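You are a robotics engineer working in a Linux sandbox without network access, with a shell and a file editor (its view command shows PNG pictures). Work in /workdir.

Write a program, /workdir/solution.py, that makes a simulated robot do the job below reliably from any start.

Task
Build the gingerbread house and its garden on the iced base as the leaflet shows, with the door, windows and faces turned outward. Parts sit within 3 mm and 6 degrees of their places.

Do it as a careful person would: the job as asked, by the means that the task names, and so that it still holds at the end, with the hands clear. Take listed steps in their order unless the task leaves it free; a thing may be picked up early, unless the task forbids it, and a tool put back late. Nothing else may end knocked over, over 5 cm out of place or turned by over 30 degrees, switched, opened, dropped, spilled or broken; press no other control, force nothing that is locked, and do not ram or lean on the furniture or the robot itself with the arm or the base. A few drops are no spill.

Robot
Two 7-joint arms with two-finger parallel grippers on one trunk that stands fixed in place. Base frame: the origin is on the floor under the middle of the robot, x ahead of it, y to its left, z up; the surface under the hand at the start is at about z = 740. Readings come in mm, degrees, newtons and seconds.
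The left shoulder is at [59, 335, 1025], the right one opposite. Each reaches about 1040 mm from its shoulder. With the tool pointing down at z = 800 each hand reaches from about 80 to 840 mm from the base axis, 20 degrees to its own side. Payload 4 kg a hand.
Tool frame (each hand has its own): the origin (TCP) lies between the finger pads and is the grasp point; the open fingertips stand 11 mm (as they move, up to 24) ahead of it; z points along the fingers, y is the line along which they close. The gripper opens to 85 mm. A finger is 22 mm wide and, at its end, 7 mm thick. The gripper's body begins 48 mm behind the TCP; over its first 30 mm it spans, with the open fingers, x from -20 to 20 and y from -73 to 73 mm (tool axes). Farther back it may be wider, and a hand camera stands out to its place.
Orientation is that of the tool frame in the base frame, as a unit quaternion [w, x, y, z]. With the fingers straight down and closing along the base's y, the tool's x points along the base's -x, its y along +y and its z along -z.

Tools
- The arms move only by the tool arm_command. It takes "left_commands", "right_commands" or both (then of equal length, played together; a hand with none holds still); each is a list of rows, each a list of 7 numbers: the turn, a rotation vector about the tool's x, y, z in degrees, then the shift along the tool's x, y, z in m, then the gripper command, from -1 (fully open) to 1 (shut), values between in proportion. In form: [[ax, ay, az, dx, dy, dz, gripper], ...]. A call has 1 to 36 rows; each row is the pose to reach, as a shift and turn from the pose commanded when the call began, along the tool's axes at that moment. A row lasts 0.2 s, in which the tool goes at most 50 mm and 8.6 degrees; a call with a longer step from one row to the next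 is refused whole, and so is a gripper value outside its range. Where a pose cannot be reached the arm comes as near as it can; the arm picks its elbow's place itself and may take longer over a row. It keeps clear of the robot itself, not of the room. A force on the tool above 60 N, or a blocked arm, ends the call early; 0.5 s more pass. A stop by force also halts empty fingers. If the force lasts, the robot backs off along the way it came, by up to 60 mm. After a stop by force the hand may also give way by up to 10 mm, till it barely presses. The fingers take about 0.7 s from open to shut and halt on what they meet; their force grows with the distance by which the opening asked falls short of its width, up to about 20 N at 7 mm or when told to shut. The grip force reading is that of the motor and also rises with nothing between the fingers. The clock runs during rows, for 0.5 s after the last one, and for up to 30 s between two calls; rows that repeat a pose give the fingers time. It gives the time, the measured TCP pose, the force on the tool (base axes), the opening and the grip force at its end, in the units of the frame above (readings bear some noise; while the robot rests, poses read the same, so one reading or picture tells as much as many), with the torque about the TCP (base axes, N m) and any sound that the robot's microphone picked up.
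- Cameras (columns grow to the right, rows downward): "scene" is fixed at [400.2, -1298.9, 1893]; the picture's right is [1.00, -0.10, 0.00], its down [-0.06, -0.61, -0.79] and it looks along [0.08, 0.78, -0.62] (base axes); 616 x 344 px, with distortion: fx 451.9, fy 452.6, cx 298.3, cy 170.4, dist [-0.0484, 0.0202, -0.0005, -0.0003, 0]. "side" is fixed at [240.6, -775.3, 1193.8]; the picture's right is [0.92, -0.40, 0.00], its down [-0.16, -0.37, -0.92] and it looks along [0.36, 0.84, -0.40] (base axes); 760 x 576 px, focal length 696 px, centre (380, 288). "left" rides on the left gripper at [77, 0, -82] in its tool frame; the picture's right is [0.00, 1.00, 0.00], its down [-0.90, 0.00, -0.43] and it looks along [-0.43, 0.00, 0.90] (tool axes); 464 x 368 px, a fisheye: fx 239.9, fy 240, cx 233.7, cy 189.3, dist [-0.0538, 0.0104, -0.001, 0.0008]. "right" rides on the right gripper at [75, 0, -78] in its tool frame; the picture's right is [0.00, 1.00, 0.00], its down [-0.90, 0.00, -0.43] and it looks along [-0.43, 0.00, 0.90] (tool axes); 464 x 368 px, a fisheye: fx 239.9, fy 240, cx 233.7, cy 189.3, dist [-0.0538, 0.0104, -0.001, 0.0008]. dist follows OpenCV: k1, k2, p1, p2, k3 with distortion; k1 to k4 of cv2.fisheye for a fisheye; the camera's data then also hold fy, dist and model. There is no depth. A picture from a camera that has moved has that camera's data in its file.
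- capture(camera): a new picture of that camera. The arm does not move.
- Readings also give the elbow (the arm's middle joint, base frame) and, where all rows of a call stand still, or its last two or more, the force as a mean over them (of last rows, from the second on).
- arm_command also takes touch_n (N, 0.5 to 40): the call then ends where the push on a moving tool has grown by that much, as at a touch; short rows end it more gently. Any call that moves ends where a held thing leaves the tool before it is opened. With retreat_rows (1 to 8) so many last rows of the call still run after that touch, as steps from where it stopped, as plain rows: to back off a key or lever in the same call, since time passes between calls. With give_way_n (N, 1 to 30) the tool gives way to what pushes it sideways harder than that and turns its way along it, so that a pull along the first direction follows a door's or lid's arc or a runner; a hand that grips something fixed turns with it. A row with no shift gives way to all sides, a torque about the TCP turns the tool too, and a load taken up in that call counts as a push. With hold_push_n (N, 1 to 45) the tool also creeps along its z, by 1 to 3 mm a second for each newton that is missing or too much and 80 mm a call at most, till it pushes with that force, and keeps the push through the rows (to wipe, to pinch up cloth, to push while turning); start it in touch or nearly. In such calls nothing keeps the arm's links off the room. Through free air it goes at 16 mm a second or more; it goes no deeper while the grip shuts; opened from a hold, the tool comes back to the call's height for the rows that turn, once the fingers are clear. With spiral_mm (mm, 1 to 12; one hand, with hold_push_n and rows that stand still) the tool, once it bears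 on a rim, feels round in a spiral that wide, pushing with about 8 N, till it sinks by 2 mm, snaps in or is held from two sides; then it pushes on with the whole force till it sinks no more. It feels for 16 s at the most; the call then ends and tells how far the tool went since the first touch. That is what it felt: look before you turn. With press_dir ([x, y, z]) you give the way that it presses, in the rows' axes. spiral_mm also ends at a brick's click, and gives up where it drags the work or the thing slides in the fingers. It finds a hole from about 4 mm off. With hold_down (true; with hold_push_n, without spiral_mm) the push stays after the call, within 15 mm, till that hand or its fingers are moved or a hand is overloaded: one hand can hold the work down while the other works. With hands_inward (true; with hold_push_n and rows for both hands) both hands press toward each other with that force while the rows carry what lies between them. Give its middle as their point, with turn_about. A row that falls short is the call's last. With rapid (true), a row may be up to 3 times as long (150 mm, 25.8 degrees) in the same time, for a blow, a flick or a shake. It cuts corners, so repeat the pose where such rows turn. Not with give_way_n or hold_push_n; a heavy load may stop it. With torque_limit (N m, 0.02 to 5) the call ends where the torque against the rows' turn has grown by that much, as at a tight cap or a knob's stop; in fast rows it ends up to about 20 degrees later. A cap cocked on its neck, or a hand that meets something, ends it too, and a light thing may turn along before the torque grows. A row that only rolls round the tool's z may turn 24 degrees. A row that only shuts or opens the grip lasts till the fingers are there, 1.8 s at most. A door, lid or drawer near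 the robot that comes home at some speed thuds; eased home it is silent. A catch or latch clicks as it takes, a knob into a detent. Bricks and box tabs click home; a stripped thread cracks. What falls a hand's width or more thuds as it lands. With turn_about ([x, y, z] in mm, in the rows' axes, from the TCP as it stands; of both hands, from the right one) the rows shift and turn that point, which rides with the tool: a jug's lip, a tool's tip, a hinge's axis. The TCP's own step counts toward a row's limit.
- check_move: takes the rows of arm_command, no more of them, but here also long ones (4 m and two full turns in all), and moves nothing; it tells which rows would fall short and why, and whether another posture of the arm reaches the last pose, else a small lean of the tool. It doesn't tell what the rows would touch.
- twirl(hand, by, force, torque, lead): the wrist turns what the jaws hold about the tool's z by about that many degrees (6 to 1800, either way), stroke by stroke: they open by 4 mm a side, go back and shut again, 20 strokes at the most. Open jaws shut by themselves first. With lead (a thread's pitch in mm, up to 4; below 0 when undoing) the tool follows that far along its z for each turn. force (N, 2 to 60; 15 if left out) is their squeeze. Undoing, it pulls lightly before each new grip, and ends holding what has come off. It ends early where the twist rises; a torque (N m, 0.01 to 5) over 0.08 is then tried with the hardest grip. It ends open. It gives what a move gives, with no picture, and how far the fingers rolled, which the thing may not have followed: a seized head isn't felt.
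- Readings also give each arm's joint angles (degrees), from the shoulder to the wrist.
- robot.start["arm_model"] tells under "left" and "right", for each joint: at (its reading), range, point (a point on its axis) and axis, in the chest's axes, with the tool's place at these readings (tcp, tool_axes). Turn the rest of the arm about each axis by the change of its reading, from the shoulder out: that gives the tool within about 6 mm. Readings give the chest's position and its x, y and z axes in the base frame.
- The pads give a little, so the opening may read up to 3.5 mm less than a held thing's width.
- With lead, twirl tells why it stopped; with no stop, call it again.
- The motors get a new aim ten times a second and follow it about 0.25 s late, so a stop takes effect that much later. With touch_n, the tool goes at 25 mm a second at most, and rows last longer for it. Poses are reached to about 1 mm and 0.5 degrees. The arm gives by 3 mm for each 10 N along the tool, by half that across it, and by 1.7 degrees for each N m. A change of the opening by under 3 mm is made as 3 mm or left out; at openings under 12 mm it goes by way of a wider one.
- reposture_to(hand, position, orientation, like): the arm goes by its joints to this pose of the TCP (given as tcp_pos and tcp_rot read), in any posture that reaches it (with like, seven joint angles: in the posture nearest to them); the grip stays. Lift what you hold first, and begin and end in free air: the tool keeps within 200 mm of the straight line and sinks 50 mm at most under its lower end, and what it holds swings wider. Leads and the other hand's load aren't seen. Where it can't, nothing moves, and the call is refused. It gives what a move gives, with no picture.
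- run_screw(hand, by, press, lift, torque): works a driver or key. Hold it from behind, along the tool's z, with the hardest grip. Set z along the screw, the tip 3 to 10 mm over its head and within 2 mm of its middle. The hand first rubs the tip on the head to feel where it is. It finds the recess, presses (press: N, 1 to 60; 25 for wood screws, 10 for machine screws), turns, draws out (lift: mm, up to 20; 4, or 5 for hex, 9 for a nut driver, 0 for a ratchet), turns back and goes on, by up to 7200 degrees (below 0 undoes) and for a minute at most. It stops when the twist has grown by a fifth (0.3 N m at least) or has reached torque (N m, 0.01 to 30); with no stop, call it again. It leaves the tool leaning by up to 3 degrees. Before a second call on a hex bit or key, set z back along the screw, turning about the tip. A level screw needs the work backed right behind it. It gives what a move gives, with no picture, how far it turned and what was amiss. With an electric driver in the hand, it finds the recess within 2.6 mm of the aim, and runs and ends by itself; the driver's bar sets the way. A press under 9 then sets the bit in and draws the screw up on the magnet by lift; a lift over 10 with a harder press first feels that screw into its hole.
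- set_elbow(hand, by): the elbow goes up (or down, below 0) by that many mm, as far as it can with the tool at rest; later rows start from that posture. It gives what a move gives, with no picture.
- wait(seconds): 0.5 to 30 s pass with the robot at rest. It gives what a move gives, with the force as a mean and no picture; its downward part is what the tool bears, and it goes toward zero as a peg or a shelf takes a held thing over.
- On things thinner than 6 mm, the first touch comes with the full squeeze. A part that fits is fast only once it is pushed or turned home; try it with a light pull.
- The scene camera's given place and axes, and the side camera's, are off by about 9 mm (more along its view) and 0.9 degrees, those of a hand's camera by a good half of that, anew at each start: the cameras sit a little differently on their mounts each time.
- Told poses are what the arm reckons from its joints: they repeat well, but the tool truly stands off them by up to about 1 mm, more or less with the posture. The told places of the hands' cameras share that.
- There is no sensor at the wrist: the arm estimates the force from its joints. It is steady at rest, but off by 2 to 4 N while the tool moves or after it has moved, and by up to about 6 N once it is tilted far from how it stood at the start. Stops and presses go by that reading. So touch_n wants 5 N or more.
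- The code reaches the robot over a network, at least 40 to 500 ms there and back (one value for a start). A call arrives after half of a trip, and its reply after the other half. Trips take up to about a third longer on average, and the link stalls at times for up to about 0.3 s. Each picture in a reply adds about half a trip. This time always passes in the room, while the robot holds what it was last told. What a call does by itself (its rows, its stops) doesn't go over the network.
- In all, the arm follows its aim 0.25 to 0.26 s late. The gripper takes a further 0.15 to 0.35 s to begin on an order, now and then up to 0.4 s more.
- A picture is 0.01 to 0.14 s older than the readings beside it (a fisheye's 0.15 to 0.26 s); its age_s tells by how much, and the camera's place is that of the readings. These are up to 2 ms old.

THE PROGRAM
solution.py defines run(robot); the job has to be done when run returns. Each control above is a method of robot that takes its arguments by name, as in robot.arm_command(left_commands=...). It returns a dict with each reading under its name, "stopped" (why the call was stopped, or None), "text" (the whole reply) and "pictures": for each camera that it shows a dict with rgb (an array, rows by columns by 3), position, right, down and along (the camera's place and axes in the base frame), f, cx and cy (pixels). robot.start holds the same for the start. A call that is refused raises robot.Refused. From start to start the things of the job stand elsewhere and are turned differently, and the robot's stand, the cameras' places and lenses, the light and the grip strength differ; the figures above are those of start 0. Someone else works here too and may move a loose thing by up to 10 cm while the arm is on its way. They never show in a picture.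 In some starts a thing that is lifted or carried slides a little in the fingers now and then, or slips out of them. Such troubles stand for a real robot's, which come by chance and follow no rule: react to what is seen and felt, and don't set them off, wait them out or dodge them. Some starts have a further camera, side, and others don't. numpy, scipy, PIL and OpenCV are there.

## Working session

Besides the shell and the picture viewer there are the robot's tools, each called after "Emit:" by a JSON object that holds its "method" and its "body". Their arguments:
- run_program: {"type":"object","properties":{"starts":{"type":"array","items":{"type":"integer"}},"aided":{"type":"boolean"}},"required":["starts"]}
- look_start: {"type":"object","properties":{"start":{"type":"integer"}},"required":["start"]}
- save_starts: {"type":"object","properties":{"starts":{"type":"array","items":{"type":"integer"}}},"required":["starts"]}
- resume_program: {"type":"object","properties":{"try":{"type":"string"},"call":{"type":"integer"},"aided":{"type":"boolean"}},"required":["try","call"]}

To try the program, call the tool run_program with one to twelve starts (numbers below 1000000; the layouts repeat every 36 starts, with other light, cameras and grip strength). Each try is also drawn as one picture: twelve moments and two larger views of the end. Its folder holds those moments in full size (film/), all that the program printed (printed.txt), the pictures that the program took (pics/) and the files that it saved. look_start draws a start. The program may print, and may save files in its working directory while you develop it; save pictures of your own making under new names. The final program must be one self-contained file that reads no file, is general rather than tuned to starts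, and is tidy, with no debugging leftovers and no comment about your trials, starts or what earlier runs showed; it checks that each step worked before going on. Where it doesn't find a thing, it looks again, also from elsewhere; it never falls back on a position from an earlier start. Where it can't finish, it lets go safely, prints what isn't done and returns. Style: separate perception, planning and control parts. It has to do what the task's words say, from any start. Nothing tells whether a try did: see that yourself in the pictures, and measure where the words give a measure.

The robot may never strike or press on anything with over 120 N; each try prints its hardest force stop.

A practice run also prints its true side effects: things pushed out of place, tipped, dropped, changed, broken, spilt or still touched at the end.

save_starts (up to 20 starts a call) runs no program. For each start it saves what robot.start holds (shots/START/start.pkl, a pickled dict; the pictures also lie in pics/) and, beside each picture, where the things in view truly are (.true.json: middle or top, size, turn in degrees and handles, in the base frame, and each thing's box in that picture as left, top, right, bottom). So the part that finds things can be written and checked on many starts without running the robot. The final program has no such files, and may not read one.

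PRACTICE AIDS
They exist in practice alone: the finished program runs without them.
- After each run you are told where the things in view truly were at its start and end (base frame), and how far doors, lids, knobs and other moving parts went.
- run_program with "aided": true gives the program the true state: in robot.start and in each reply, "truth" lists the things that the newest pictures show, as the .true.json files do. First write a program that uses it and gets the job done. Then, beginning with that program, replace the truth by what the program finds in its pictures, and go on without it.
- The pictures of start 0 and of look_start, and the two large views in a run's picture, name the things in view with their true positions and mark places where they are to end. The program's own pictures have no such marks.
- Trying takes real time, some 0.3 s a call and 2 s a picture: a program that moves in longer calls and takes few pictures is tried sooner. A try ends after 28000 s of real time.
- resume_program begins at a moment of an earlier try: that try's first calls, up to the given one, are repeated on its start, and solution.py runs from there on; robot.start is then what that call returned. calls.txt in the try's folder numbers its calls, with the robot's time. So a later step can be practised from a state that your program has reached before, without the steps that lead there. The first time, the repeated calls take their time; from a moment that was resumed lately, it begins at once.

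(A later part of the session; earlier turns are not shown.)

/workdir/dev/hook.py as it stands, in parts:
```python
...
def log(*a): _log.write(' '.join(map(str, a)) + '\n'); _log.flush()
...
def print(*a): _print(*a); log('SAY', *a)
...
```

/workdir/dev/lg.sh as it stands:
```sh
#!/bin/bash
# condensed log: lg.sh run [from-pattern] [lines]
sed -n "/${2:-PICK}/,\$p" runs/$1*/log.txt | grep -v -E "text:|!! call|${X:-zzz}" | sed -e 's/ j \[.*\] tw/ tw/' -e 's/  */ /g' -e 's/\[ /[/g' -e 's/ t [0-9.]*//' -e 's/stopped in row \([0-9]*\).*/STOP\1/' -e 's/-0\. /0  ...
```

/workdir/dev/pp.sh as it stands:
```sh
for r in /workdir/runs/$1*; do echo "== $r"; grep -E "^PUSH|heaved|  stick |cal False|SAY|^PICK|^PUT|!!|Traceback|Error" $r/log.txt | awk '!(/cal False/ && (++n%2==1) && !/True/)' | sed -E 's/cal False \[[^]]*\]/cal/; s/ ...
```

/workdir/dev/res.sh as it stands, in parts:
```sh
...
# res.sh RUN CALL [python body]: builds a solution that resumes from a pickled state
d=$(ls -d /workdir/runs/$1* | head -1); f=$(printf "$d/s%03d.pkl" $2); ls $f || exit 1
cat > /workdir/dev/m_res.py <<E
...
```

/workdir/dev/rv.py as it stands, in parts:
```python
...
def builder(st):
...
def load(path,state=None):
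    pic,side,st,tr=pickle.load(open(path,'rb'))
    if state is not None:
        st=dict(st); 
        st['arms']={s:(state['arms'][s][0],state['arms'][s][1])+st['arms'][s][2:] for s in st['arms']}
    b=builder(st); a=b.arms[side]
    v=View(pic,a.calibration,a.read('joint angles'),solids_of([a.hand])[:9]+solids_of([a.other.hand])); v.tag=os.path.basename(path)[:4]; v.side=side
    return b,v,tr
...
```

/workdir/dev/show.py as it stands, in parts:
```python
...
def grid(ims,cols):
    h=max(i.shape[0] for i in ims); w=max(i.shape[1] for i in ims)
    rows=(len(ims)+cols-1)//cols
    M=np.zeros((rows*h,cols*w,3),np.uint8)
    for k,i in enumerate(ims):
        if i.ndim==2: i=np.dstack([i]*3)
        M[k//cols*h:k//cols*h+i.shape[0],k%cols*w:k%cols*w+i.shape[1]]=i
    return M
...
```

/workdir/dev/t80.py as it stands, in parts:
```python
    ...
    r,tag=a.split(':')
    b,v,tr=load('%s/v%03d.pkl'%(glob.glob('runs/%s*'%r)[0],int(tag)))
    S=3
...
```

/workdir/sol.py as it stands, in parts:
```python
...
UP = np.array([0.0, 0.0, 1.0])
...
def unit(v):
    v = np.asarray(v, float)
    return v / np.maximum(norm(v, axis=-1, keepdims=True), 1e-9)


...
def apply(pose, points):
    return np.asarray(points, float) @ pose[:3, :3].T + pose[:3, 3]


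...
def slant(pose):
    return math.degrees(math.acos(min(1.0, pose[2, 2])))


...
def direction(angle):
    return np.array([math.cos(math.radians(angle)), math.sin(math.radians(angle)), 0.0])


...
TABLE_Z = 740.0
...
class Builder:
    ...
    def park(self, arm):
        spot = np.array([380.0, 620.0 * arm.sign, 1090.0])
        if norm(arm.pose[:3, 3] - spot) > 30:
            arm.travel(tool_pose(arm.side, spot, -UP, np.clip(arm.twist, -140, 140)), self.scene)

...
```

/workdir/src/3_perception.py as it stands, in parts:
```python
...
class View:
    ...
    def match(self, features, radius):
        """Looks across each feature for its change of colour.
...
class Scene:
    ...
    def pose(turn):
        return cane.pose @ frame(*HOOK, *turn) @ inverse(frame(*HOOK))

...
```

View /workdir/v/a.png

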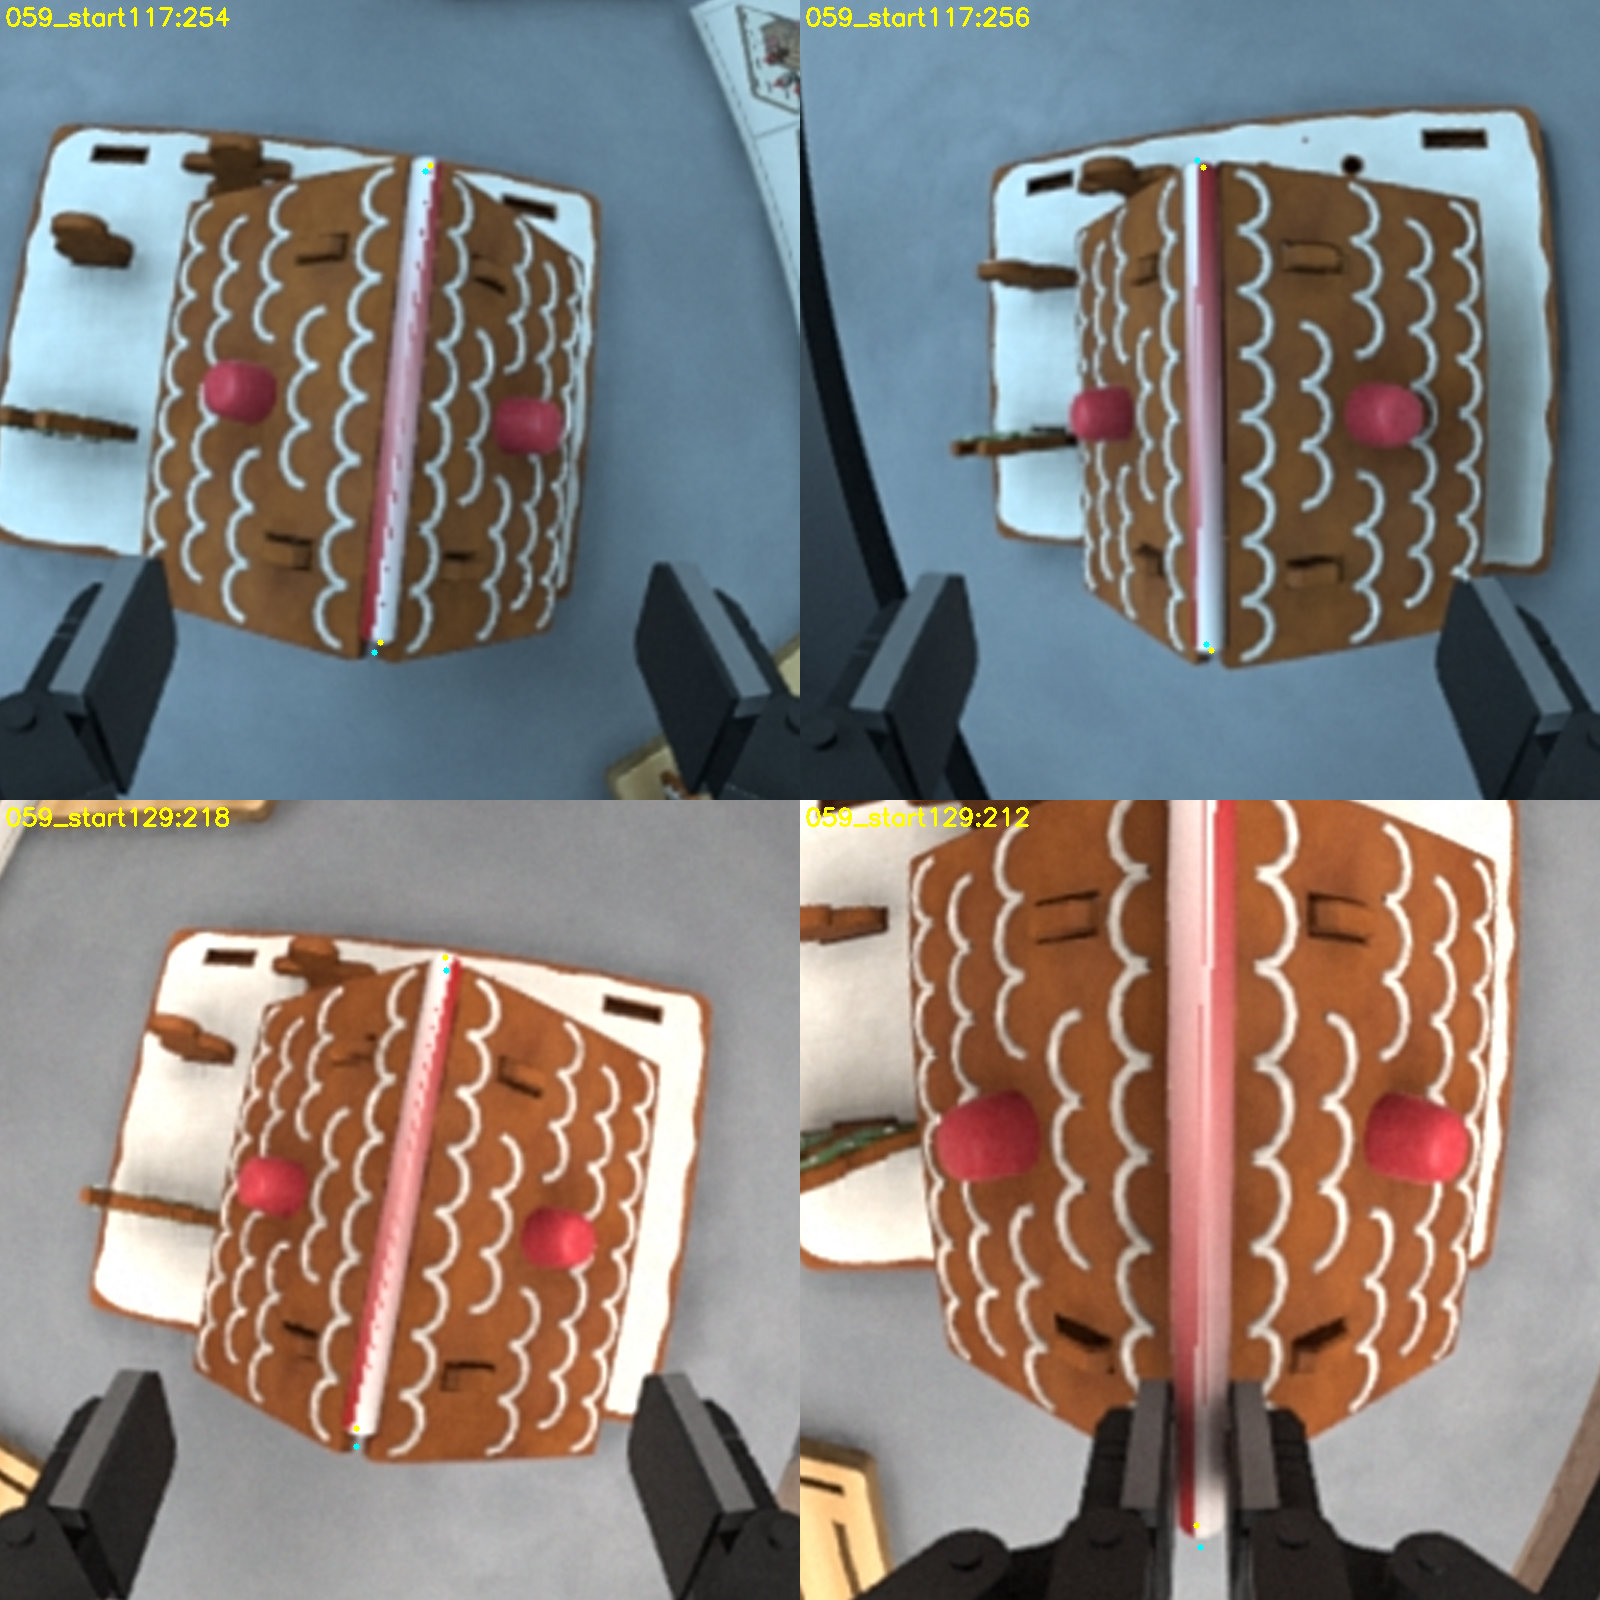

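```bash
cd /workdir && dev/lg.sh 059_start126 "cal True" 30 | cut -c1-130; python -m dev.t80 059_start126:$(grep -A8 PICK runs/059_start126/log.txt | grep -o "look v[0-9]*" | head -1 | cut -c7-) 059_start126:$(grep -A14 PICK runs/059_start126/log.txt | grep -o "look v[0-9]*" | sed -n 2p | cut -c7-)
```

```text
 cal True [0.92 0.91 0.92 0.87 0.95 0.97 0.98 0.98 0.92 0.94 0.68 0.01] [620.71 22.12 756. ] -94.63 0.0 
 [5.48 -0.19 -0.33 -0.3 -0.48 0.05 -0.19 0.02 -0.01 -0.07 -0.03 -0.02 0.01] 
 [4.52 -5.49 2.27 -0.03 0.2 -0.24 0 -0.1 0.06 0.03 -0.04 0.01 0 ]
 locate wall rack True [734.82 306.15 754.1 ] -94.9 1.3 
 locate garden rack True [729.62 -269.81 753.22] -97.8 0.4 
 locate first roof True [458.51 333.8 738.42] -122.0 0.4 true ead roof [0.57 0.55 2.57] dyaw 0.0 tilt 0
 locate second roof True [446.98 -252.2 737.33] 99.4 0.0 true ead roof [0.38 0.21 3.67] dyaw -0.4 tilt 0
 locate leaflet True [880.48 51.23 740.12] -90.1 0.1 
 stick (array([613.51, 182.71, 756.76]), 25.0, 9.0)
PICK peppermint stick left call 26 cost 3.7 lean 0 hold [-50 0 21. 0 0 180.] cpu 35
 move 27 left [579.55 166.91 839.67] err [0.93 -0.39 -0.24 -0.06 -0.1 -0.14] F [0.8, 0.2, 0.7] w 23.8 0.1 tw -49 
 look v028 left
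 stick None
 move 29 left [648.62 111.88 997.83] err [0.57 1.08 -0.01 0.13 0.09 0.02] F [-0.9, 0.2, 0.2] w 85.3 0.1 tw -49 
 look v030 left
 stick None
 move 31 left [470.68 218.31 998.21] err [-0.49 0.17 -0.47 -0.17 0.2 0.18] F [-0.5, 0.1, -0.1] w 85.3 0.0 tw -49 
 look v032 left
 stick (array([613.84, 182.61, 756.76]), -155.0, 9.0)
SAY Setback: the peppermint stick was not in its place.
PICK peppermint stick left call 32 cost 3.7 lean 0 hold [-50 0 21. 0 0 180.] cpu 44
 move 33 left [579.9 166.75 839.67] err [0 -0.53 0.92 0.07 -0.08 -0.06] F [-0.4, -0.3, -0.4] w 24.1 0.1 tw -49 
 look v034 left
 stick None
 move 35 left [648.62 111.88 997.83] err [0.39 0.58 0.24 0.19 -0.12 -0.15] F [-1.0, 0.7, -0.4] w 85.3 0.0 tw -49 
 look v036 left
 stick None
 move 37 left [470.68 218.31 998.21] err [0.29 -0.13 -0.01 -0.1 -0.25 0.26] F [-0.5, -0.4, 0.4] w 85.3 0.1 tw -49 
 look v038 left
 stick (array([613.84, 182.77, 756.76]), -154.9, 9.0)
{'name': 'peppermint stick', 'centre': [612.0, 183.0, 762.0], 'size': [10.0, 150.0, 10.0], 'yaw': 120.0, 'tilt': 10, 'foot_top_z': [755.0, 769.0]}
{'name': 'peppermint stick', 'centre': [612.0, 183.0, 762.0], 'size': [10.0, 150.0, 10.0], 'yaw': 120.0, 'tilt': 10, 'foot_top_z': [755.0, 769.0]}
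```

View /workdir/v/a.png

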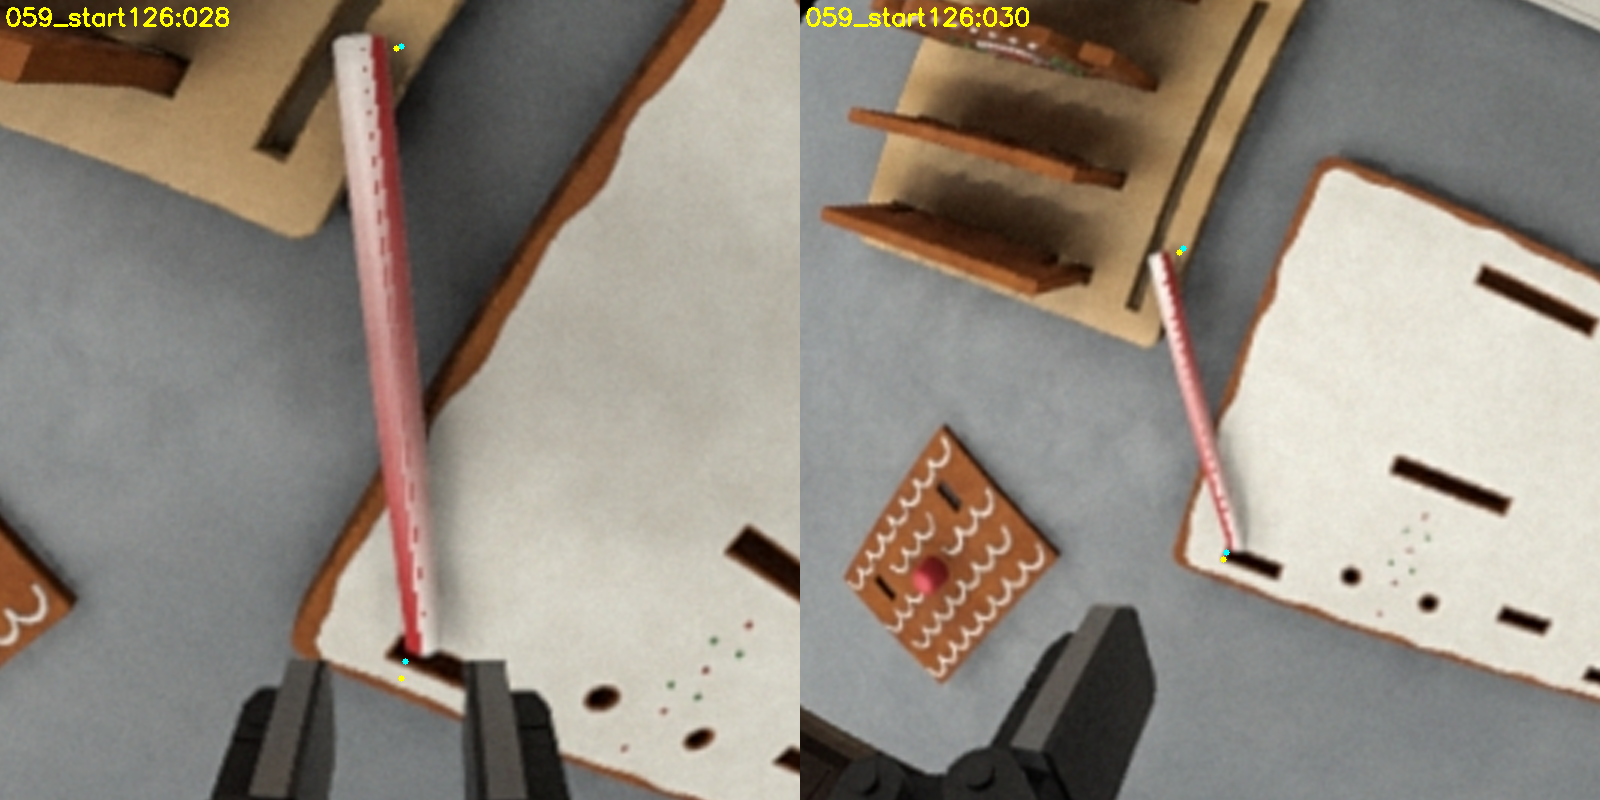

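```bash
cd /workdir && sed -n '/PICK pepp/,$p' runs/059_start120/log.txt | grep -v text: | sed -e 's/  */ /g' -e 's/\[ /[/g' | cut -c1-220 | head -12; W=200 dev/pp.sh 059_start120 14;  W=250 dev/pp.sh 059_start125 60
```

```text
PICK peppermint stick left call 327 cost 3.4 lean 0 hold [-25. -0. 21. 0. -0. 180.] cpu 220
 move 328 right [380. -620. 1090.] err [-0.74 0.38 -0.58 -0.14 0.26 0.16] F [2.6, 0.6, 0.7] w 85.2 0.1 j [-7 20 52 80 -16 87 74] tw -46 t 859.2 
 move 329 left [703.84 46.37 821. ] err [-8.28 -72.45 -29.45 0.13 -0.29 0.73] F [-0.5, -0.7, -1.5] w 23.7 0.0 j [176 -77 94 54 77 95 -72] tw -51 t 864.2 
 move 330 left [703.84 46.37 821. ] err [-7.23 -72.12 -29.45 -0.3 0.1 0.73] F [-1.9, -0.2, -1.8] w 23.7 0.0 j [175 -77 94 54 77 94 -72] tw -51 t 865.1 
SAY Setback: the left arm falls short.
PICK peppermint stick left call 330 cost 3.4 lean 0 hold [-25. -0. 21. 0. -0. 180.] cpu 221
 move 331 left [703.84 46.37 821. ] err [-7.32 -72.16 -29.35 -0.3 0.1 0.73] F [-1.9, -0.3, -1.9] w 23.7 0.0 j [175 -77 94 54 77 94 -72] tw -51 t 866.1 
 move 332 left [703.84 46.37 821. ] err [-6.73 -71.25 -28.45 -0.3 0.1 0.26] F [-2.2, 0.6, -1.6] w 23.7 0.0 j [175 -77 94 54 77 94 -72] tw -51 t 867.0 
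SAY Setback: the left arm falls short.
PICK peppermint stick left call 332 cost 3.4 lean 0 hold [-25. -0. 21. 0. -0. 180.] cpu 221
 move 333 left [703.84 46.37 821. ] err [-6.1 -70.44 -28.55 -0.3 0.1 0.26] F [-1.8, 0.2, -0.5] w 23.7 0.0 j [176 -77 94 54 77 94 -72] tw -51 t 868.1 
 move 334 left [703.84 46.37 821. ] err [-5.28 -71.07 -27.35 -0.3 0.1 0.26] F [-1.3, 0.2, 0.1] w 23.7 0.0 j [175 -77 94 54 77 94 -72] tw -51 t 869.0 
== /workdir/runs/059_start120
 cal [553.41 73.55 762.89] -98.85 2.62 
PUSH call 26 ({'left': ([579., 239., 762., -0., -0., -99.]), 'right': ([528., -92., 768., -0., -0., -99.])}, ([-143., 63., 0.]))
 heaved 33 [(([435.69, 287.25, 763.31]), [0.5, 25.1, -1.0]), (([387.91, -18.14, 761.42]), [-0.8, -28.6, 1.7])]
 cal [414.47 120.64 760.67] -97.58 2.66 
PUSH call 64 ({'right': ([288., 137., 754., 0., -0., 172.])}, ([190., -25., 0.]))
 cal [603.92 93.76 761.85] -97.71 3.22 
PUSH call 100 ({'left': ([477., 111., 754., 0., -0., 172.])}, ([48., -6., 0.]))
 cal [651.07 87.29 762.54] -97.61 2.22 
PUSH call 133 ({'left': ([673., 254., 756., 0., -0., 82.]), 'right': ([629., -79., 766., -0., -0., -98.])}, ([-192., 0., 0.]))
 heaved 142 [(([479.71, 239.24, 756.02]), [2.0, 25.8, -1.8]), (([438.44, -67.23, 758.75]), [-1.7, -27.3, -3.5])]
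 stick (([726.86, 56.11, 745. ]), -157.1, 0.0)
PICK door gable left call 172 cost 0.0 lean 0 hold [ 0. -0. 115.38 0. -0. 180. ] cpu 135
PUT door gable call 179
PICK window gable left call 188 cost 0.5 lean 0 hold [ -0. 0. 115.38 0. -0. 0. ] cpu 139
== /workdir/runs/059_start125
 cal [455.3 24.6 762.33] 166.72 3.65 
PUSH call 26 ({'left': ([485., 149., 768., 0., -0., 77.]), 'right': ([ 426., -100., 754., -0., -0., -103.])}, ([ 19., -57., 0.]))
 heaved 34 [(([499.51, 81.71, 763.6 ]), [4.2, 26.8, 0.0]), (([ 447.5 , -143.72, 753.72]), [-6.3, -26.0, 4.7])]
 cal [476.71 -7.86 760.23] 165.76 3.06 
PUSH call 64 ({'left': ([ 445., -132., 757., 0., -0., 76.])}, ([ 44., 174., 0.]))
 cal [570.14 163.51 763.01] 144.23 2.46 
PUSH call 100 ({'left': ([ 631., 278., 758., -0., -0., -126.])}, ([ -86., -171., 0.]))
 !! call 103 arm_command stopped in row 10 (left hand): the force on the tool changed by as much as was asked; the commanded pose now lies on the row's line, as far along as the tool got []
 cal [570.19 162.12 764.15] 144.1 2.48 
PUSH call 134 ({'left': ([ 631., 276., 759., -0., -0., -126.])}, ([ -87., -171., 0.]))
 !! call 137 arm_command stopped in row 10 (left hand): the force on the tool changed by as much as was asked; the commanded pose now lies on the row's line, as far along as the tool got []
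 cal [568.38 161.63 763.64] 144.04 2.68 
PUSH call 167 ({'left': ([ 629., 275., 758., -0., -0., -126.])}, ([ -87., -171., 0.]))
 cal [458.46 7.97 761.04] 144.19 2.95 
PUSH call 202 ({'left': ([355., -75., 754., 0., -0., 54.])}, ([136., 99., 0.]))
 cal [562.34 134.04 763.36] 142.52 3.3 
PUSH call 237 ({'left': ([ 640., 236., 769., -0., -0., -127.]), 'right': ([ 484., 32., 762., -0., -0., -127.])}, ([ 16., -155., 0.]))
 !! call 244 arm_command stopped in row 6 (right hand): the arm was blocked (forearm on the other arm); the commanded pose is now the measured one []
 heaved 244 [(([633.95, 241. , 768.33]), [0.0, 1.8, 0.9]), (([498.61, 42.88, 764.93]), [0.1, -0.5, -0.2])]
 cal [569.75 145.06 762.54] 144.83 2.66 
PUSH call 273 ({'left': ([656., 237., 765., 17., -32., 53.])}, ([-109., -112., 0.]))
 cal [480.7 -2.4 760.89] 161.63 3.1 
PUSH call 307 ({'left': ([ 494., -141., 758., 0., -0., 72.])}, ([-29., 190., 0.]))
 cal [566.59 153.03 763.36] 137.82 2.61 
PUSH call 342 ({'left': ([664., 234., 766., 15., -33., 46.])}, ([-103., -83., 0.]))
 cal [485.47 28.71 762.45] 155.6 3.27 
PUSH call 376 ({'left': ([538., 145., 767., 0., -0., 66.]), 'right': ([ 433., -88., 762., -0., -0., -114.])}, ([ 22., -68., 0.]))
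 heaved 384 [(([556.33, 67.98, 764.46]), [9.9, 25.1, -3.2]), (([ 461.92, -142.57, 761.39]), [-11.7, -24.9, 6.5])]
 cal [517.4 -14.42 760.86] 154.34 2.87 
PUSH call 414 ({'right': ([ 513., -154., 754., -0., -0., -116.])}, ([ -4., 180., 0.]))
 cal [600.84 130.6 762.85] 133.69 2.47 
SAY Stopped: the stick cannot be got from under the base. Not done: door gable, window gable, right wall, left wall, right roof, left roof, gingerbread man, snowman, forked tree, peppermint stick, right fence, left fence, pointed tree, right cane, le
```

View /workdir/runs/059_start125/film.png

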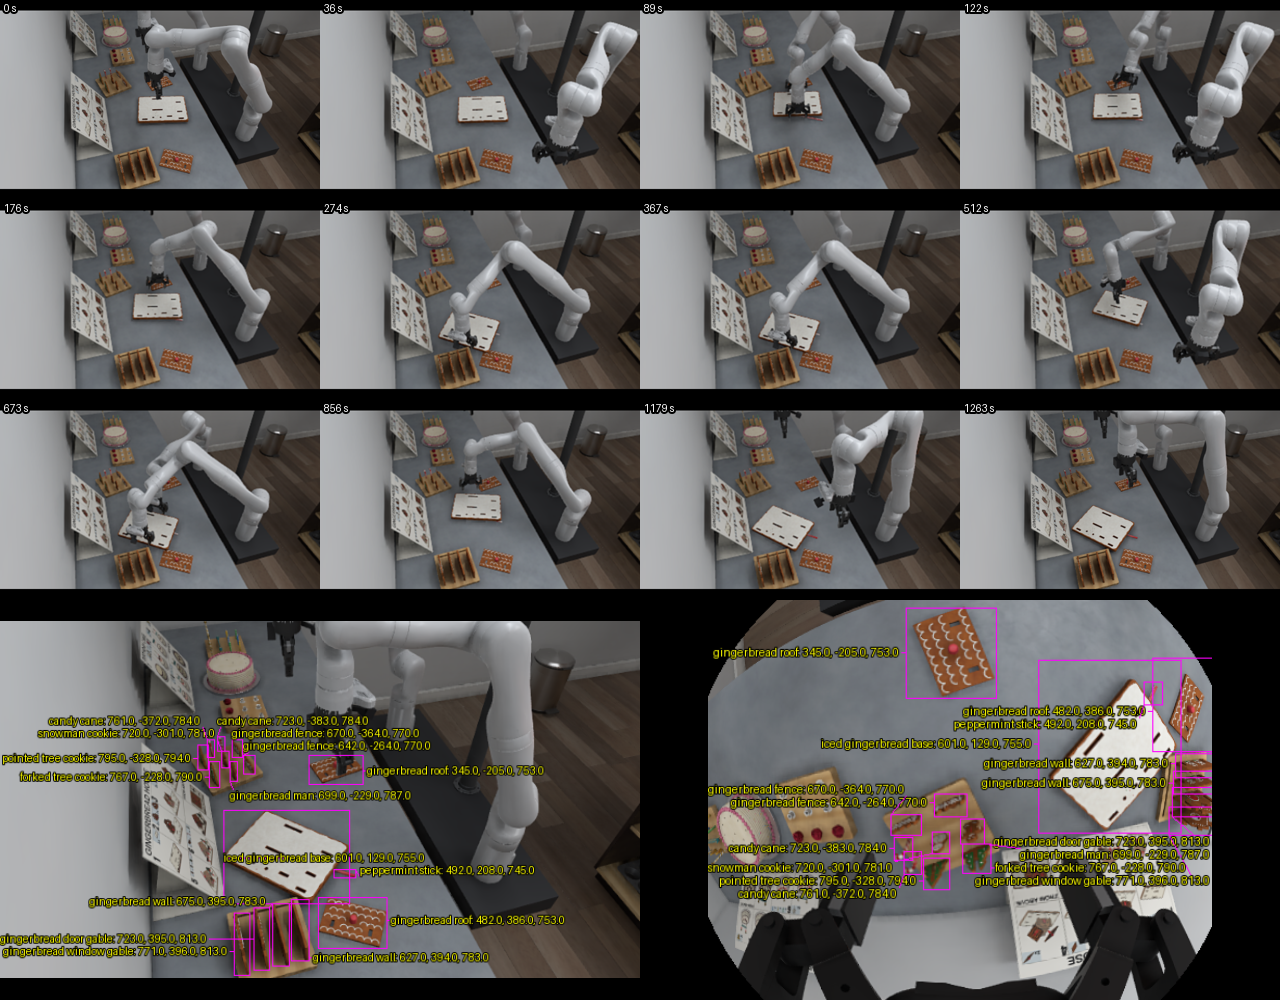

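```bash
cd /workdir && cat > dev/t81.py <<'E'
"""plan view of base, true stick at each base move"""
from dev.rv import *
import sys
ims=[]
for run in sys.argv[1:]:
  run=glob.glob('runs/%s*'%run)[0]
  calls=[int(l.split()[2]) for l in open(run+'/log.txt') if l.startswith('PUSH')]
  vs=sorted(glob.glob(run+'/v*.pkl'))
  for c in calls:
    st=pickle.load(open(run+'/s%03d.pkl'%c,'rb')); b=builder(st)
    T=None
    for p in [p for p in vs if c-26<int(p[-7:-4])<=c]:
        tr=pickle.load(open(p,'rb'))[3]
        T=([t for t in tr if 'stick' in t['name']] or [T])[0]
    im=np.full((330,480,3),255,np.uint8)
    P=lambda p:(int(240-p[1]*0.48),int(330-(p[0]-240)*0.48))
    for t in b.scene:
        if t.parent is None and t is not b.stick:
            (x0,y0,_),(x1,y1,_)=t.model.bounds
            cv2.polylines(im,[np.array([P(apply(t.pose,q)) for q in ((x0,y0,0),(x1,y0,0),(x1,y1,0),(x0,y1,0))])],True,(0,0,0),1)
    n=b.base.pose[:3,2]; d=unit(n*(1,1,0)); c0=b.base.pose[:3,3]
    cv2.arrowedLine(im,P(c0),P(c0+60*d),(0,0,255),1)
    h=c0[2]-16-TABLE_Z; k=(10-h)/math.tan(math.radians(slant(b.base.pose))); q=c0-d*k; a=np.cross(UP,d)
    cv2.line(im,P(q-a*170),P(q+a*170),(0,160,0),1)
    if T:
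        e=direction(T['yaw']+90)*75; cv2.line(im,P(np.array(T['centre'])-e),P(np.array(T['centre'])+e),(255,0,0),3)
    cv2.putText(im,'%s %d'%(run[-3:],c),(5,20),0,0.6,(0,0,0),1); ims.append(im)
sv('a',grid(ims,4))
E
python -m dev.t81 059_start125 059_start120; grep -E "move [0-9]+ left|^PICK|^PUSH" runs/059_start120/log.txt | sed -E 's/ +/ /g; s/err.* j / j /; s/\[ /[/g; s/cost.*//' | awk '{print}' | grep -n "" | awk -F'j \\[' '{split($2,a," "); if (a[1]>70||a[1]<-70||a[2]<0) print}' | head -8
```

```text
50: move 167 left [419.59 66.65 878.74]  j [77 28 44 117 -16 29 62] tw 0 t 461.1 
52: move 171 left [434.79 93.78 858.86]  j [74 37 67 124 -72 46 -28] tw -130 t 467.9 
98: move 239 left [416.82 -204.07 827.21]  j [72 60 40 57 -36 73 50] tw 22 t 634.1 
99: move 241 left [415.69 -203.24 812.21]  j [72 61 40 58 -36 71 51] tw 22 t 635.7 
100: move 242 left [415.69 -203.24 772.21]  j [72 64 39 59 -38 68 52] tw 22 t 639.0 
101: move 244 left [415.93 -203.83 787.26]  j [72 63 39 59 -37 69 52] tw 22 t 670.9 
118: move 270 left [446.1 19.31 950.17]  j [94 40 63 96 -10 53 5] tw -45 t 744.7 
120: move 272 left [380. 620. 1090.]  j [96 -24 121 80 20 87 -49] tw -45 t 750.0 
```

View /workdir/v/a.png

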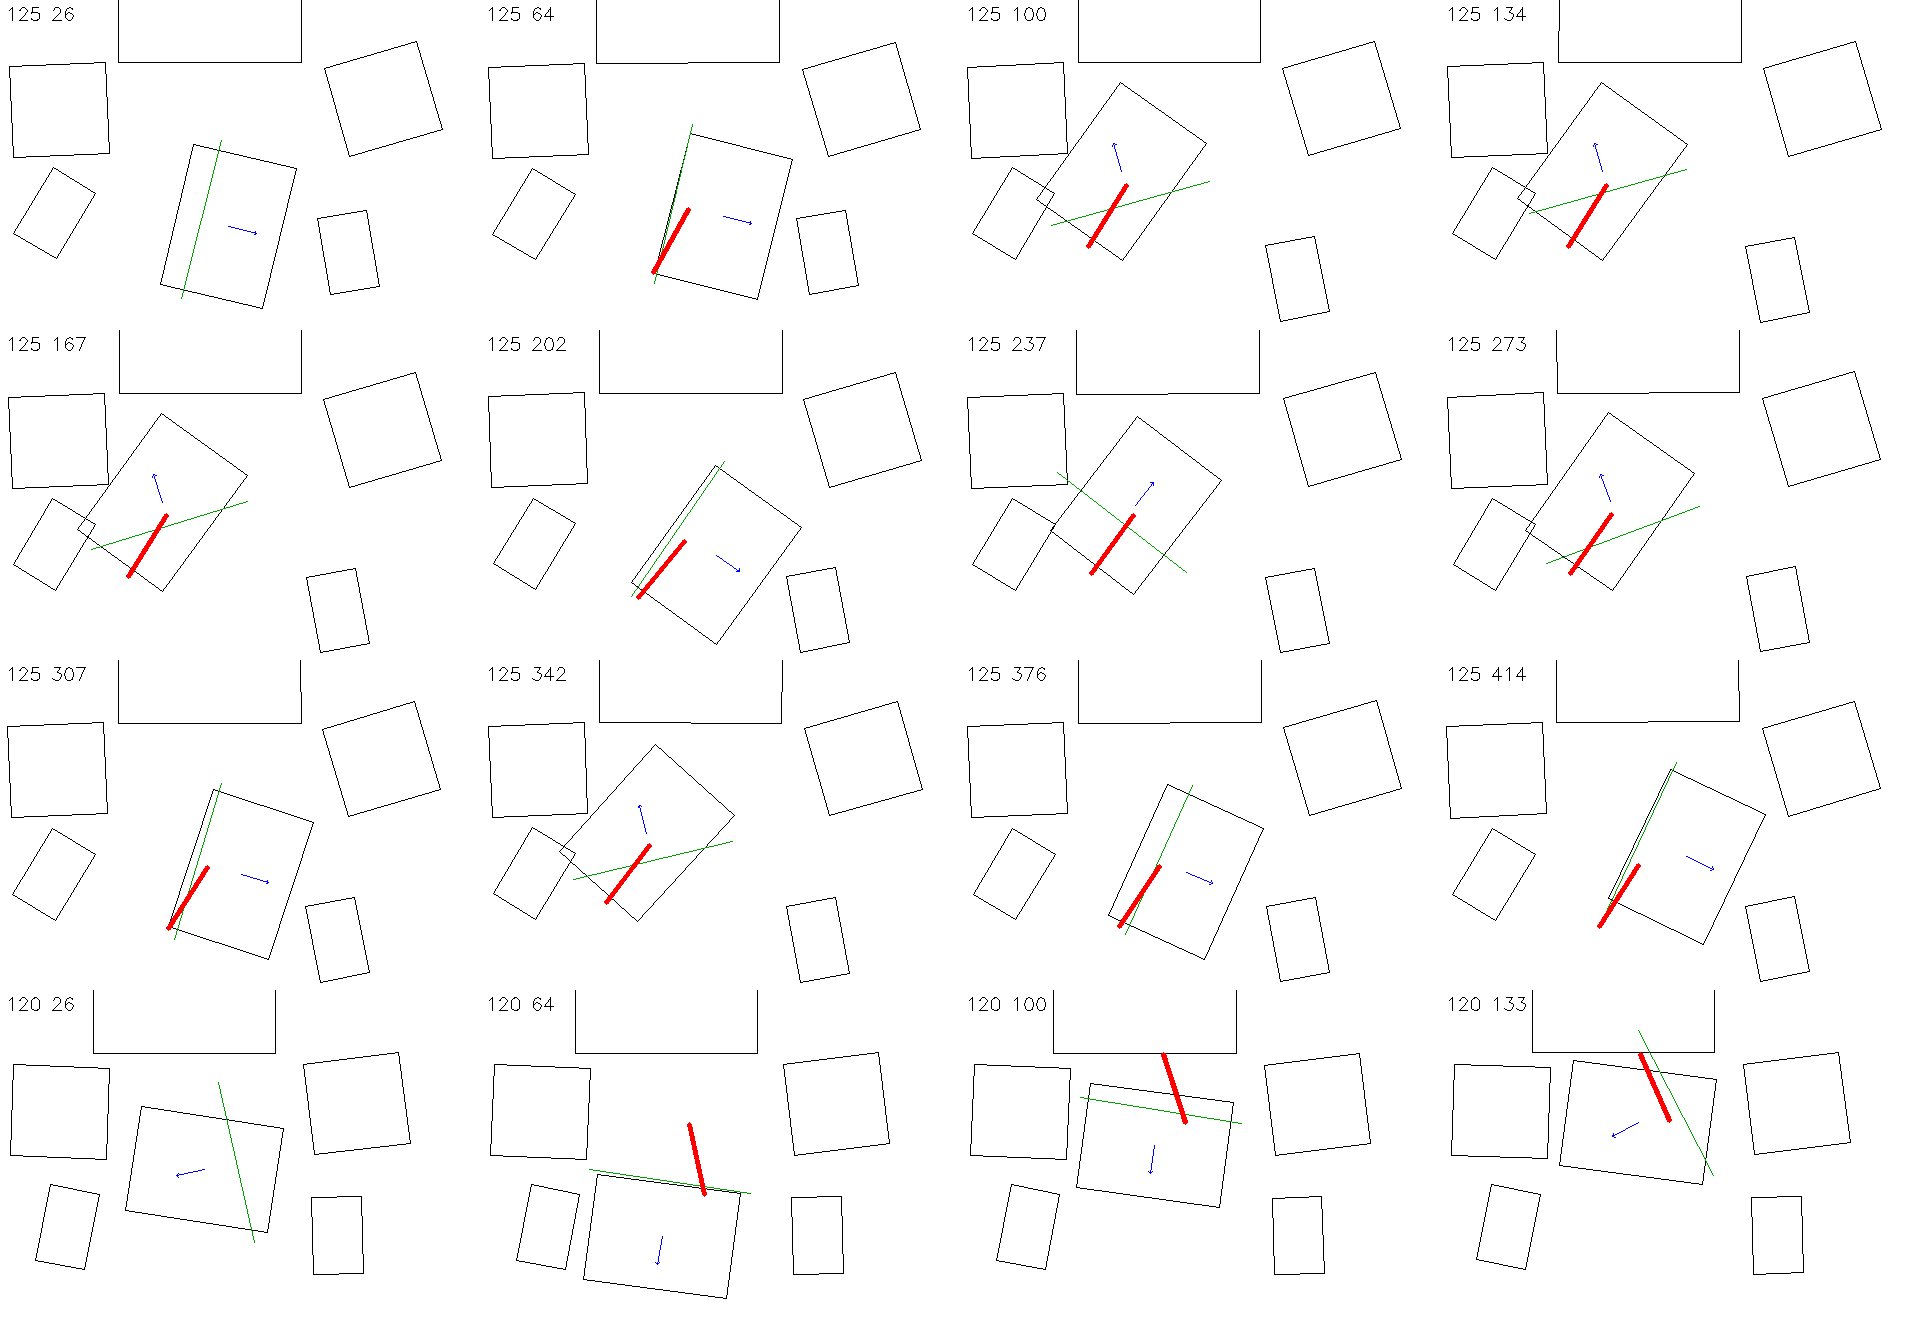

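```bash
cd /workdir && cat > dev/t82.py <<'E'
import re,glob,sys,numpy as np
for run in sorted(glob.glob('runs/%s*'%sys.argv[1])):
    out=run[-8:]
    for side in ('left','right'):
        J=[];P=[]
        for l in open(run+'/log.txt'):
            m=re.match(r'\s+move \d+ (\w+) \[([^]]*)\].* j \[([^]]*)\]',l)
            if m and m[1]==side: J.append(list(map(int,m[3].split()))); P.append(list(map(float,m[2].split())))
        J=np.array(J); P=np.array(P); park=J[np.abs(np.abs(P[:,1])-620)<1]
        out+='  | %s J1 %d..%d J2 %d..%d J3 %d..%d'%(side[0],J[:,0].min(),J[:,0].max(),J[:,1].min(),J[:,1].max(),J[:,2].min(),J[:,2].max())+' park '+' '.join('%d/%d'%(a,b) for a,b in park[:,:2][-5:])
    print(out)
E
python -m dev.t82 059; python - <<'E'
import pickle
s=pickle.load(open('/workdir/shots/0/start.pkl','rb'))
for k in ('left','right'): print(s['arm_model'][k]['range'], s['arm_model'][k]['axis'])
E
grep -E "move (26[0-9]|27[0-9]|3[0-2][0-9]) left" runs/059_start120/log.txt | sed -E 's/ +/ /g; s/err.* j / j /; s/\[ /[/g' | awk 'NR%2==0'; grep -E "move (23[89]|24[0-5]) " runs/059_start125/log.txt | sed -E 's/ +/ /g; s/err.* j / j /; s/\[ /[/g'
```

```text
start109  | l J1 -54..81 J2 4..77 J3 -40..68 park 0/24 -4/22 -10/20 -12/19 -24/17  | r J1 -26..57 J2 3..65 J3 -70..62 park -7/20 -8/20 -26/17 -2/23 -17/18
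start117  | l J1 -81..58 J2 17..62 J3 -73..42 park -81/28 -13/19 -60/19 -25/17  | r J1 -79..84 J2 16..75 J3 -67..76 park -4/22 -38/16 -38/16 -45/16 4/28
start120  | l J1 -51..176 J2 -77..69 J3 -37..121 park 3/28 -19/17 -15/18 -12/19 96/-24  | r J1 -18..86 J2 18..68 J3 -72..81 park 2/26 3/27 5/31 4/30 -7/20
start121  | l J1 -56..70 J2 17..75 J3 -42..77 park -56/18 -45/17 -5/21 -12/19 4/29  | r J1 -19..100 J2 15..72 J3 -82..78 park -19/18 3/28 3/28 4/29 2/25
start122  | l J1 -37..89 J2 16..66 J3 -25..76 park -37/16 1/25 4/28 -15/18  | r J1 -56..68 J2 16..69 J3 -81..42 park -13/18 -33/16 -56/18
start123  | l J1 -81..61 J2 17..73 J3 -82..9 park -81/28 -50/17 -59/18 -78/26  | r J1 -22..79 J2 17..72 J3 -64..59 park -3/22 -21/17 -22/17 -8/20
start124  | l J1 -51..62 J2 16..70 J3 -37..68 park -51/17 1/25 -8/20 -22/17 -37/17  | r J1 -51..66 J2 17..74 J3 -81..55 park -6/21 -51/17 -33/17 -28/17
start125  | l J1 -52..82 J2 16..66 J3 -39..91 park -6/21 -7/21 -6/21 6/36 -13/19  | r J1 -14..91 J2 20..68 J3 -56..88 park 6/35 5/32 6/35 6/34 4/30
start126  | l J1 -47..40 J2 14..63 J3 -32..26 park -47/17  | r J1 -12..53 J2 21..66 J3 -51..57 park -5/21
start127  | l J1 -58..73 J2 17..72 J3 -46..28 park -58/18 -25/17  | r J1 -16..68 J2 19..72 J3 -65..62 park -2/23
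start128  | l J1 -37..89 J2 16..73 J3 -24..83 park -22/17 5/32 3/27 2/27 1/26  | r J1 -31..91 J2 11..74 J3 -68..87 park 4/29 5/34 6/33 -15/18 -31/16
start129  | l J1 -53..62 J2 10..73 J3 -40..64 park -53/17 -18/18 0/24 -11/19  | r J1 -15..72 J2 18..74 J3 -52..79 park 0/25 -15/18 4/30
[[-175.0, 175.0], [-126.0, 126.0], [-175.0, 175.0], [2.0, 145.0], [-175.0, 175.0], [-117.0, 117.0], [-175.0, 175.0]] [[0.0, 0.0, -1.0], [-0.2417, 0.9703, 0.0], [0.4812, 0.1199, 0.8684], [0.4893, 0.7852, -0.3795], [0.7998, -0.5775, -0.1638], [0.5857, 0.8106, 0.0015], [0.0002, 0.0017, -1.0]]
[[-175.0, 175.0], [-126.0, 126.0], [-175.0, 175.0], [2.0, 145.0], [-175.0, 175.0], [-117.0, 117.0], [-175.0, 175.0]] [[0.0, 0.0, 1.0], [0.3304, 0.9438, 0.0], [-0.2985, 0.1045, -0.9487], [-0.5764, 0.7725, 0.2664], [-0.788, -0.6118, 0.0688], [-0.6132, 0.7899, 0.0006], [-0.0009, -0.0014, 1.0]]
 move 262 left [488.44 16.79 890.96]  j [69 67 70 56 -34 99 -71] tw -111 t 730.0 
 move 265 left [490.04 20.66 886.57]  j [69 67 70 57 -34 98 -70] tw -110 t 732.8 
 move 269 left [486.95 -0.7 911.34]  j [68 67 70 50 -34 104 -73] tw -109 t 739.0 
 move 272 left [380. 620. 1090.]  j [96 -24 121 80 20 87 -49] tw -45 t 750.0 
 move 238 left [640.22 235.62 809.23]  j [36 63 61 74 -54 73 -28] tw -75 t 656.3 
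 move 240 right [484.45 32.46 801.64]  j [52 49 22 81 -20 54 27] tw 3 t 663.4 
 move 242 left [640.22 235.62 769.23]  j [36 66 60 75 -57 70 -26] tw -76 t 666.5 
 move 243 right [484.45 32.46 761.64]  j [52 53 22 82 -22 49 28] tw 5 t 669.3 
 move 245 left [637.6 245.76 793.33]  j [36 63 60 77 -55 70 -28] tw -79 t 673.1 
```

```bash
cd /workdir && tac runs/059_start127/log.txt | sed -n '1,/PICK second fence/p' | tac | grep -v -E "text:|!! call" | sed -e 's/ j \[.*\] tw/ tw/' -e 's/  */ /g' -e 's/\[ /[/g' -e 's/ t [0-9.]*//' -e 's/stopped in row \([0-9]*\).*/STOP\1/' | cut -c1-150 | head -34; python -m dev.vw 059_start127 253:garden_rack 257:held,base 260:held,base 263:held,base
```

```text
PICK second fence right call 238 cost 2.0 lean 0 hold [-24. 0. 36.38 0. -0. 0. ] cpu 165
 move 239 right [667.57 -313.77 849.38] err [-0.4 0.96 -0.09 0.09 0.2 -0.26] F [-1.0, 1.1, -0.3] w 22.8 0.0 tw -74 
 look v240 right
 fit second fence 1 [0. 0.01 -0. -0.77 0. -0.01] 43/55
 move 241 right [668.34 -313.1 834.37] err [0.04 -0.23 0.1 0.09 0.2 -0.04] F [-0.9, 1.8, 0.2] w 22.8 0.0 tw -73 
 move 242 right [668.34 -313.09 794.37] err [0.48 0.37 0.87 0.09 0.2 -0.03] F [-0.9, 0.1, 0.7] w 22.4 0.1 tw -72 
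 grip 243 right 6.4 7.2 0.1
 grip 244 right 23 23.2 0.0
 grip 245 right 6.33 7.2 1.2
 grip 246 right 23 22.8 0.1
 grip 247 right 6.260000000000001 7.2 3.3
 move 248 right [668.87 -312.64 808.6 ] err [0.1 0.06 0.21 0.14 0.06 -0.03] F [-0.3, 1.9, -1.8] w 6.8 3.4 tw -73 
 move 249 right [335.75 -69.15 813.61] err [-0.02 -0.6 2.63 0.43 -0.22 -0.02] F [0.6, 1.5, -0.5] w 6.8 3.9 tw -124 
PUT left fence call 249
 move 250 right [335.75 -69.15 813.61] err [-0.52 0.82 0.83 -0.09 0.17 -0.02] F [-0.9, 0.5, -1.7] w 6.8 4.0 tw -126 
 look v251 right
 fit base 1 [0. -0.01 0. -0. 0. 0. ] 1/3
 slid [0.5 -0. 0. ] true ad fence [0.55 2.19 0.4 ] dyaw 0.3 tilt 0
 move 252 right [337.97 -78.86 806.61] err [-0.56 0.09 0.52 -0.18 0.17 0.09] F [-1.6, 0.3, 0.5] w 6.8 3.7 tw -126 
 move 253 right [338.09 -78.89 791.68] err [0.69 0.08 0.08 -0.03 0.25 0.07] F [-3.2, -0.2, 2.7] w 6.8 3.8 tw -124 
 look v254 right
 slid [0. 0. 12.] true ad fence [-1.82 2.68 1.61] dyaw 0.3 tilt 12
 move 255 right [337.4 -79.01 801.74] err [-0.63 -0.29 -0.05 -0.1 -0.07 0.16] F [-0.4, -0.6, -1.1] w 6.8 3.8 tw -125 
 move 256 right [335.25 -69.23 801.61] err [-0.2 0.37 0.11 0.33 -0.11 0.1 ] F [-0.4, 0.4, -1.1] w 6.8 4.1 tw -123 
 look v257 right
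 fit base 1 [0. 0. 0. -0. 0. 0.] 1/2
 slid [-2.5 -0. 2. ] true ad fence [0.61 2.55 -0.42] dyaw 0.3 tilt 12
 move 258 right [340.38 -78.19 792.61] err [0.15 -0.61 0.2 0.32 -0.11 0.1 ] F [0.4, 0.6, -0.5] w 6.8 3.7 tw -123 
 move 259 right [340.3 -78.05 777.57] err [-0.1 0.3 -4.77 0.23 -0.08 0.07] F [-0.8, 1.5, -0.4] w 6.8 4.3 tw -122 STOP7
 look v260 right
 slid [0. 0. 5.] true ad fence [-4.46 2.76 6.76] dyaw 0.3 tilt 28
 move 261 right [340.32 -77.71 794.57] err [-0.31 -0.31 0.06 -0.1 -0.13 -0. ] F [-0.2, 1.3, -1.0] w 6.8 3.9 tw -123 
 move 262 right [337.66 -68.57 794.61] err [0.2 0.11 -0.4 -0.06 0.18 -0.47] F [-1.6, 1.1, -0.2] w 6.8 3.9 tw -124 
 look v263 rightTraceback (most recent call last):
  File "<frozen runpy>", line 203, in _run_module_as_main
  File "<frozen runpy>", line 88, in _run_code
  File "/workdir/dev/vw.py", line 7, in <module>
    b,v,tr=load('%s/v%03d.pkl'%(run,int(tag)))
           ~~~~^^^^^^^^^^^^^^^^^^^^^^^^^^^^^^^
  File "/workdir/dev/rv.py", line 16, in load
    pic,side,st,tr=pickle.load(open(path,'rb'))
                               ~~~~^^^^^^^^^^^
FileNotFoundError: [Errno 2] No such file or directory: 'runs/059_start127/v253.pkl'
```

```bash
cd /workdir && python -m dev.vw 059_start127 251:held,base 254:held,base && cp v/a.png v/b.png; grep -E "^PUT|fit base|slid" runs/059_start12[1-47-9]/log.txt runs/059_start1[01]*/log.txt | grep -A2 "PUT.*fence" | sed -E 's/runs.059_start//; s/.log.txt//; s/ +/ /g; s/\[ /[/g; s/call.*//; s/fit base 1 \[.*\]//; s/true ad fence//; s/dyaw.*//' | grep -v "^--" | paste - - - | sed -E 's/\t[0-9]+://g' | head -30
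```

```text
251 second fence [-0.61 -0.08 -0.18 -0.15 -0.78  0.34] 9 10
251 base [-0.01 -1.71  0.    0.    0.    0.02] 75 119
254 second fence [0. 0. 0. 0. 0. 0.] 0 0
254 base [ 0.33 -1.87  0.   -0.    0.    0.11] 71 82
121:PUT right fence   46/60 slid [-0.5 0. 0. ]  [-0.06 -0.34 0.46] 
121:PUT left fence   27/37 slid [-0.5 0. -0. ]  [1.64 -0.51 0.43] 
122:PUT right fence   41/45 slid [1. 0. 0.]  [-0.2 -0.56 0.15] 
122:PUT left fence   26/27 slid [1.5 -0. 0. ]  [1.18 -0.86 0.5 ] 
123:PUT right fence   16/27 slid [-1.5 0. 0. ]  [0.24 1.31 -0.04] 
123:PUT left fence   29/38 slid [-1.5 0. 0. ]  [1.48 0.53 0.01] 
124:PUT right fence   27/43 slid [0.5 -0. -0. ]  [-0.33 0.41 0.06] 
124:PUT left fence   25/25 slid [-1. 0. -0.]  [1.61 0.67 0.43] 
127:PUT right fence   24/38 slid [0.5 0. -0. ]  [0.59 2.35 1.01] 
127:PUT left fence   1/3 slid [0.5 -0. 0. ]  [0.55 2.19 0.4 ] 
128:PUT right fence   67/70 slid [-1. 0. 0.]  [-1.18 -0.67 0.92] 
128:PUT left fence   32/37 slid [0.5 0. 0. ]  [0.57 -0.61 0.09] 
129:PUT right fence   35/53 slid [0.5 -0. 0. ]  [-0.9 -0.69 -0.11] 
129:PUT left fence   3/3 slid [-1. -0. 0.]  [0.9 0.01 -0.03] 
109:PUT right fence   21/38 slid [-0. 0. -0.]  [-0.84 0.49 -0.28] 
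109:PUT left fence   28/34 slid [1. -0. 0.]  [-0.48 -0.92 1.03] 
117:PUT right fence   52/75 slid [-2. -0. 0.]  [0.01 -1.16 0.43] 
117:PUT left fence   14/15 slid [-0.5 0. 0. ]  [1.4 -0.47 -0.28] 
```

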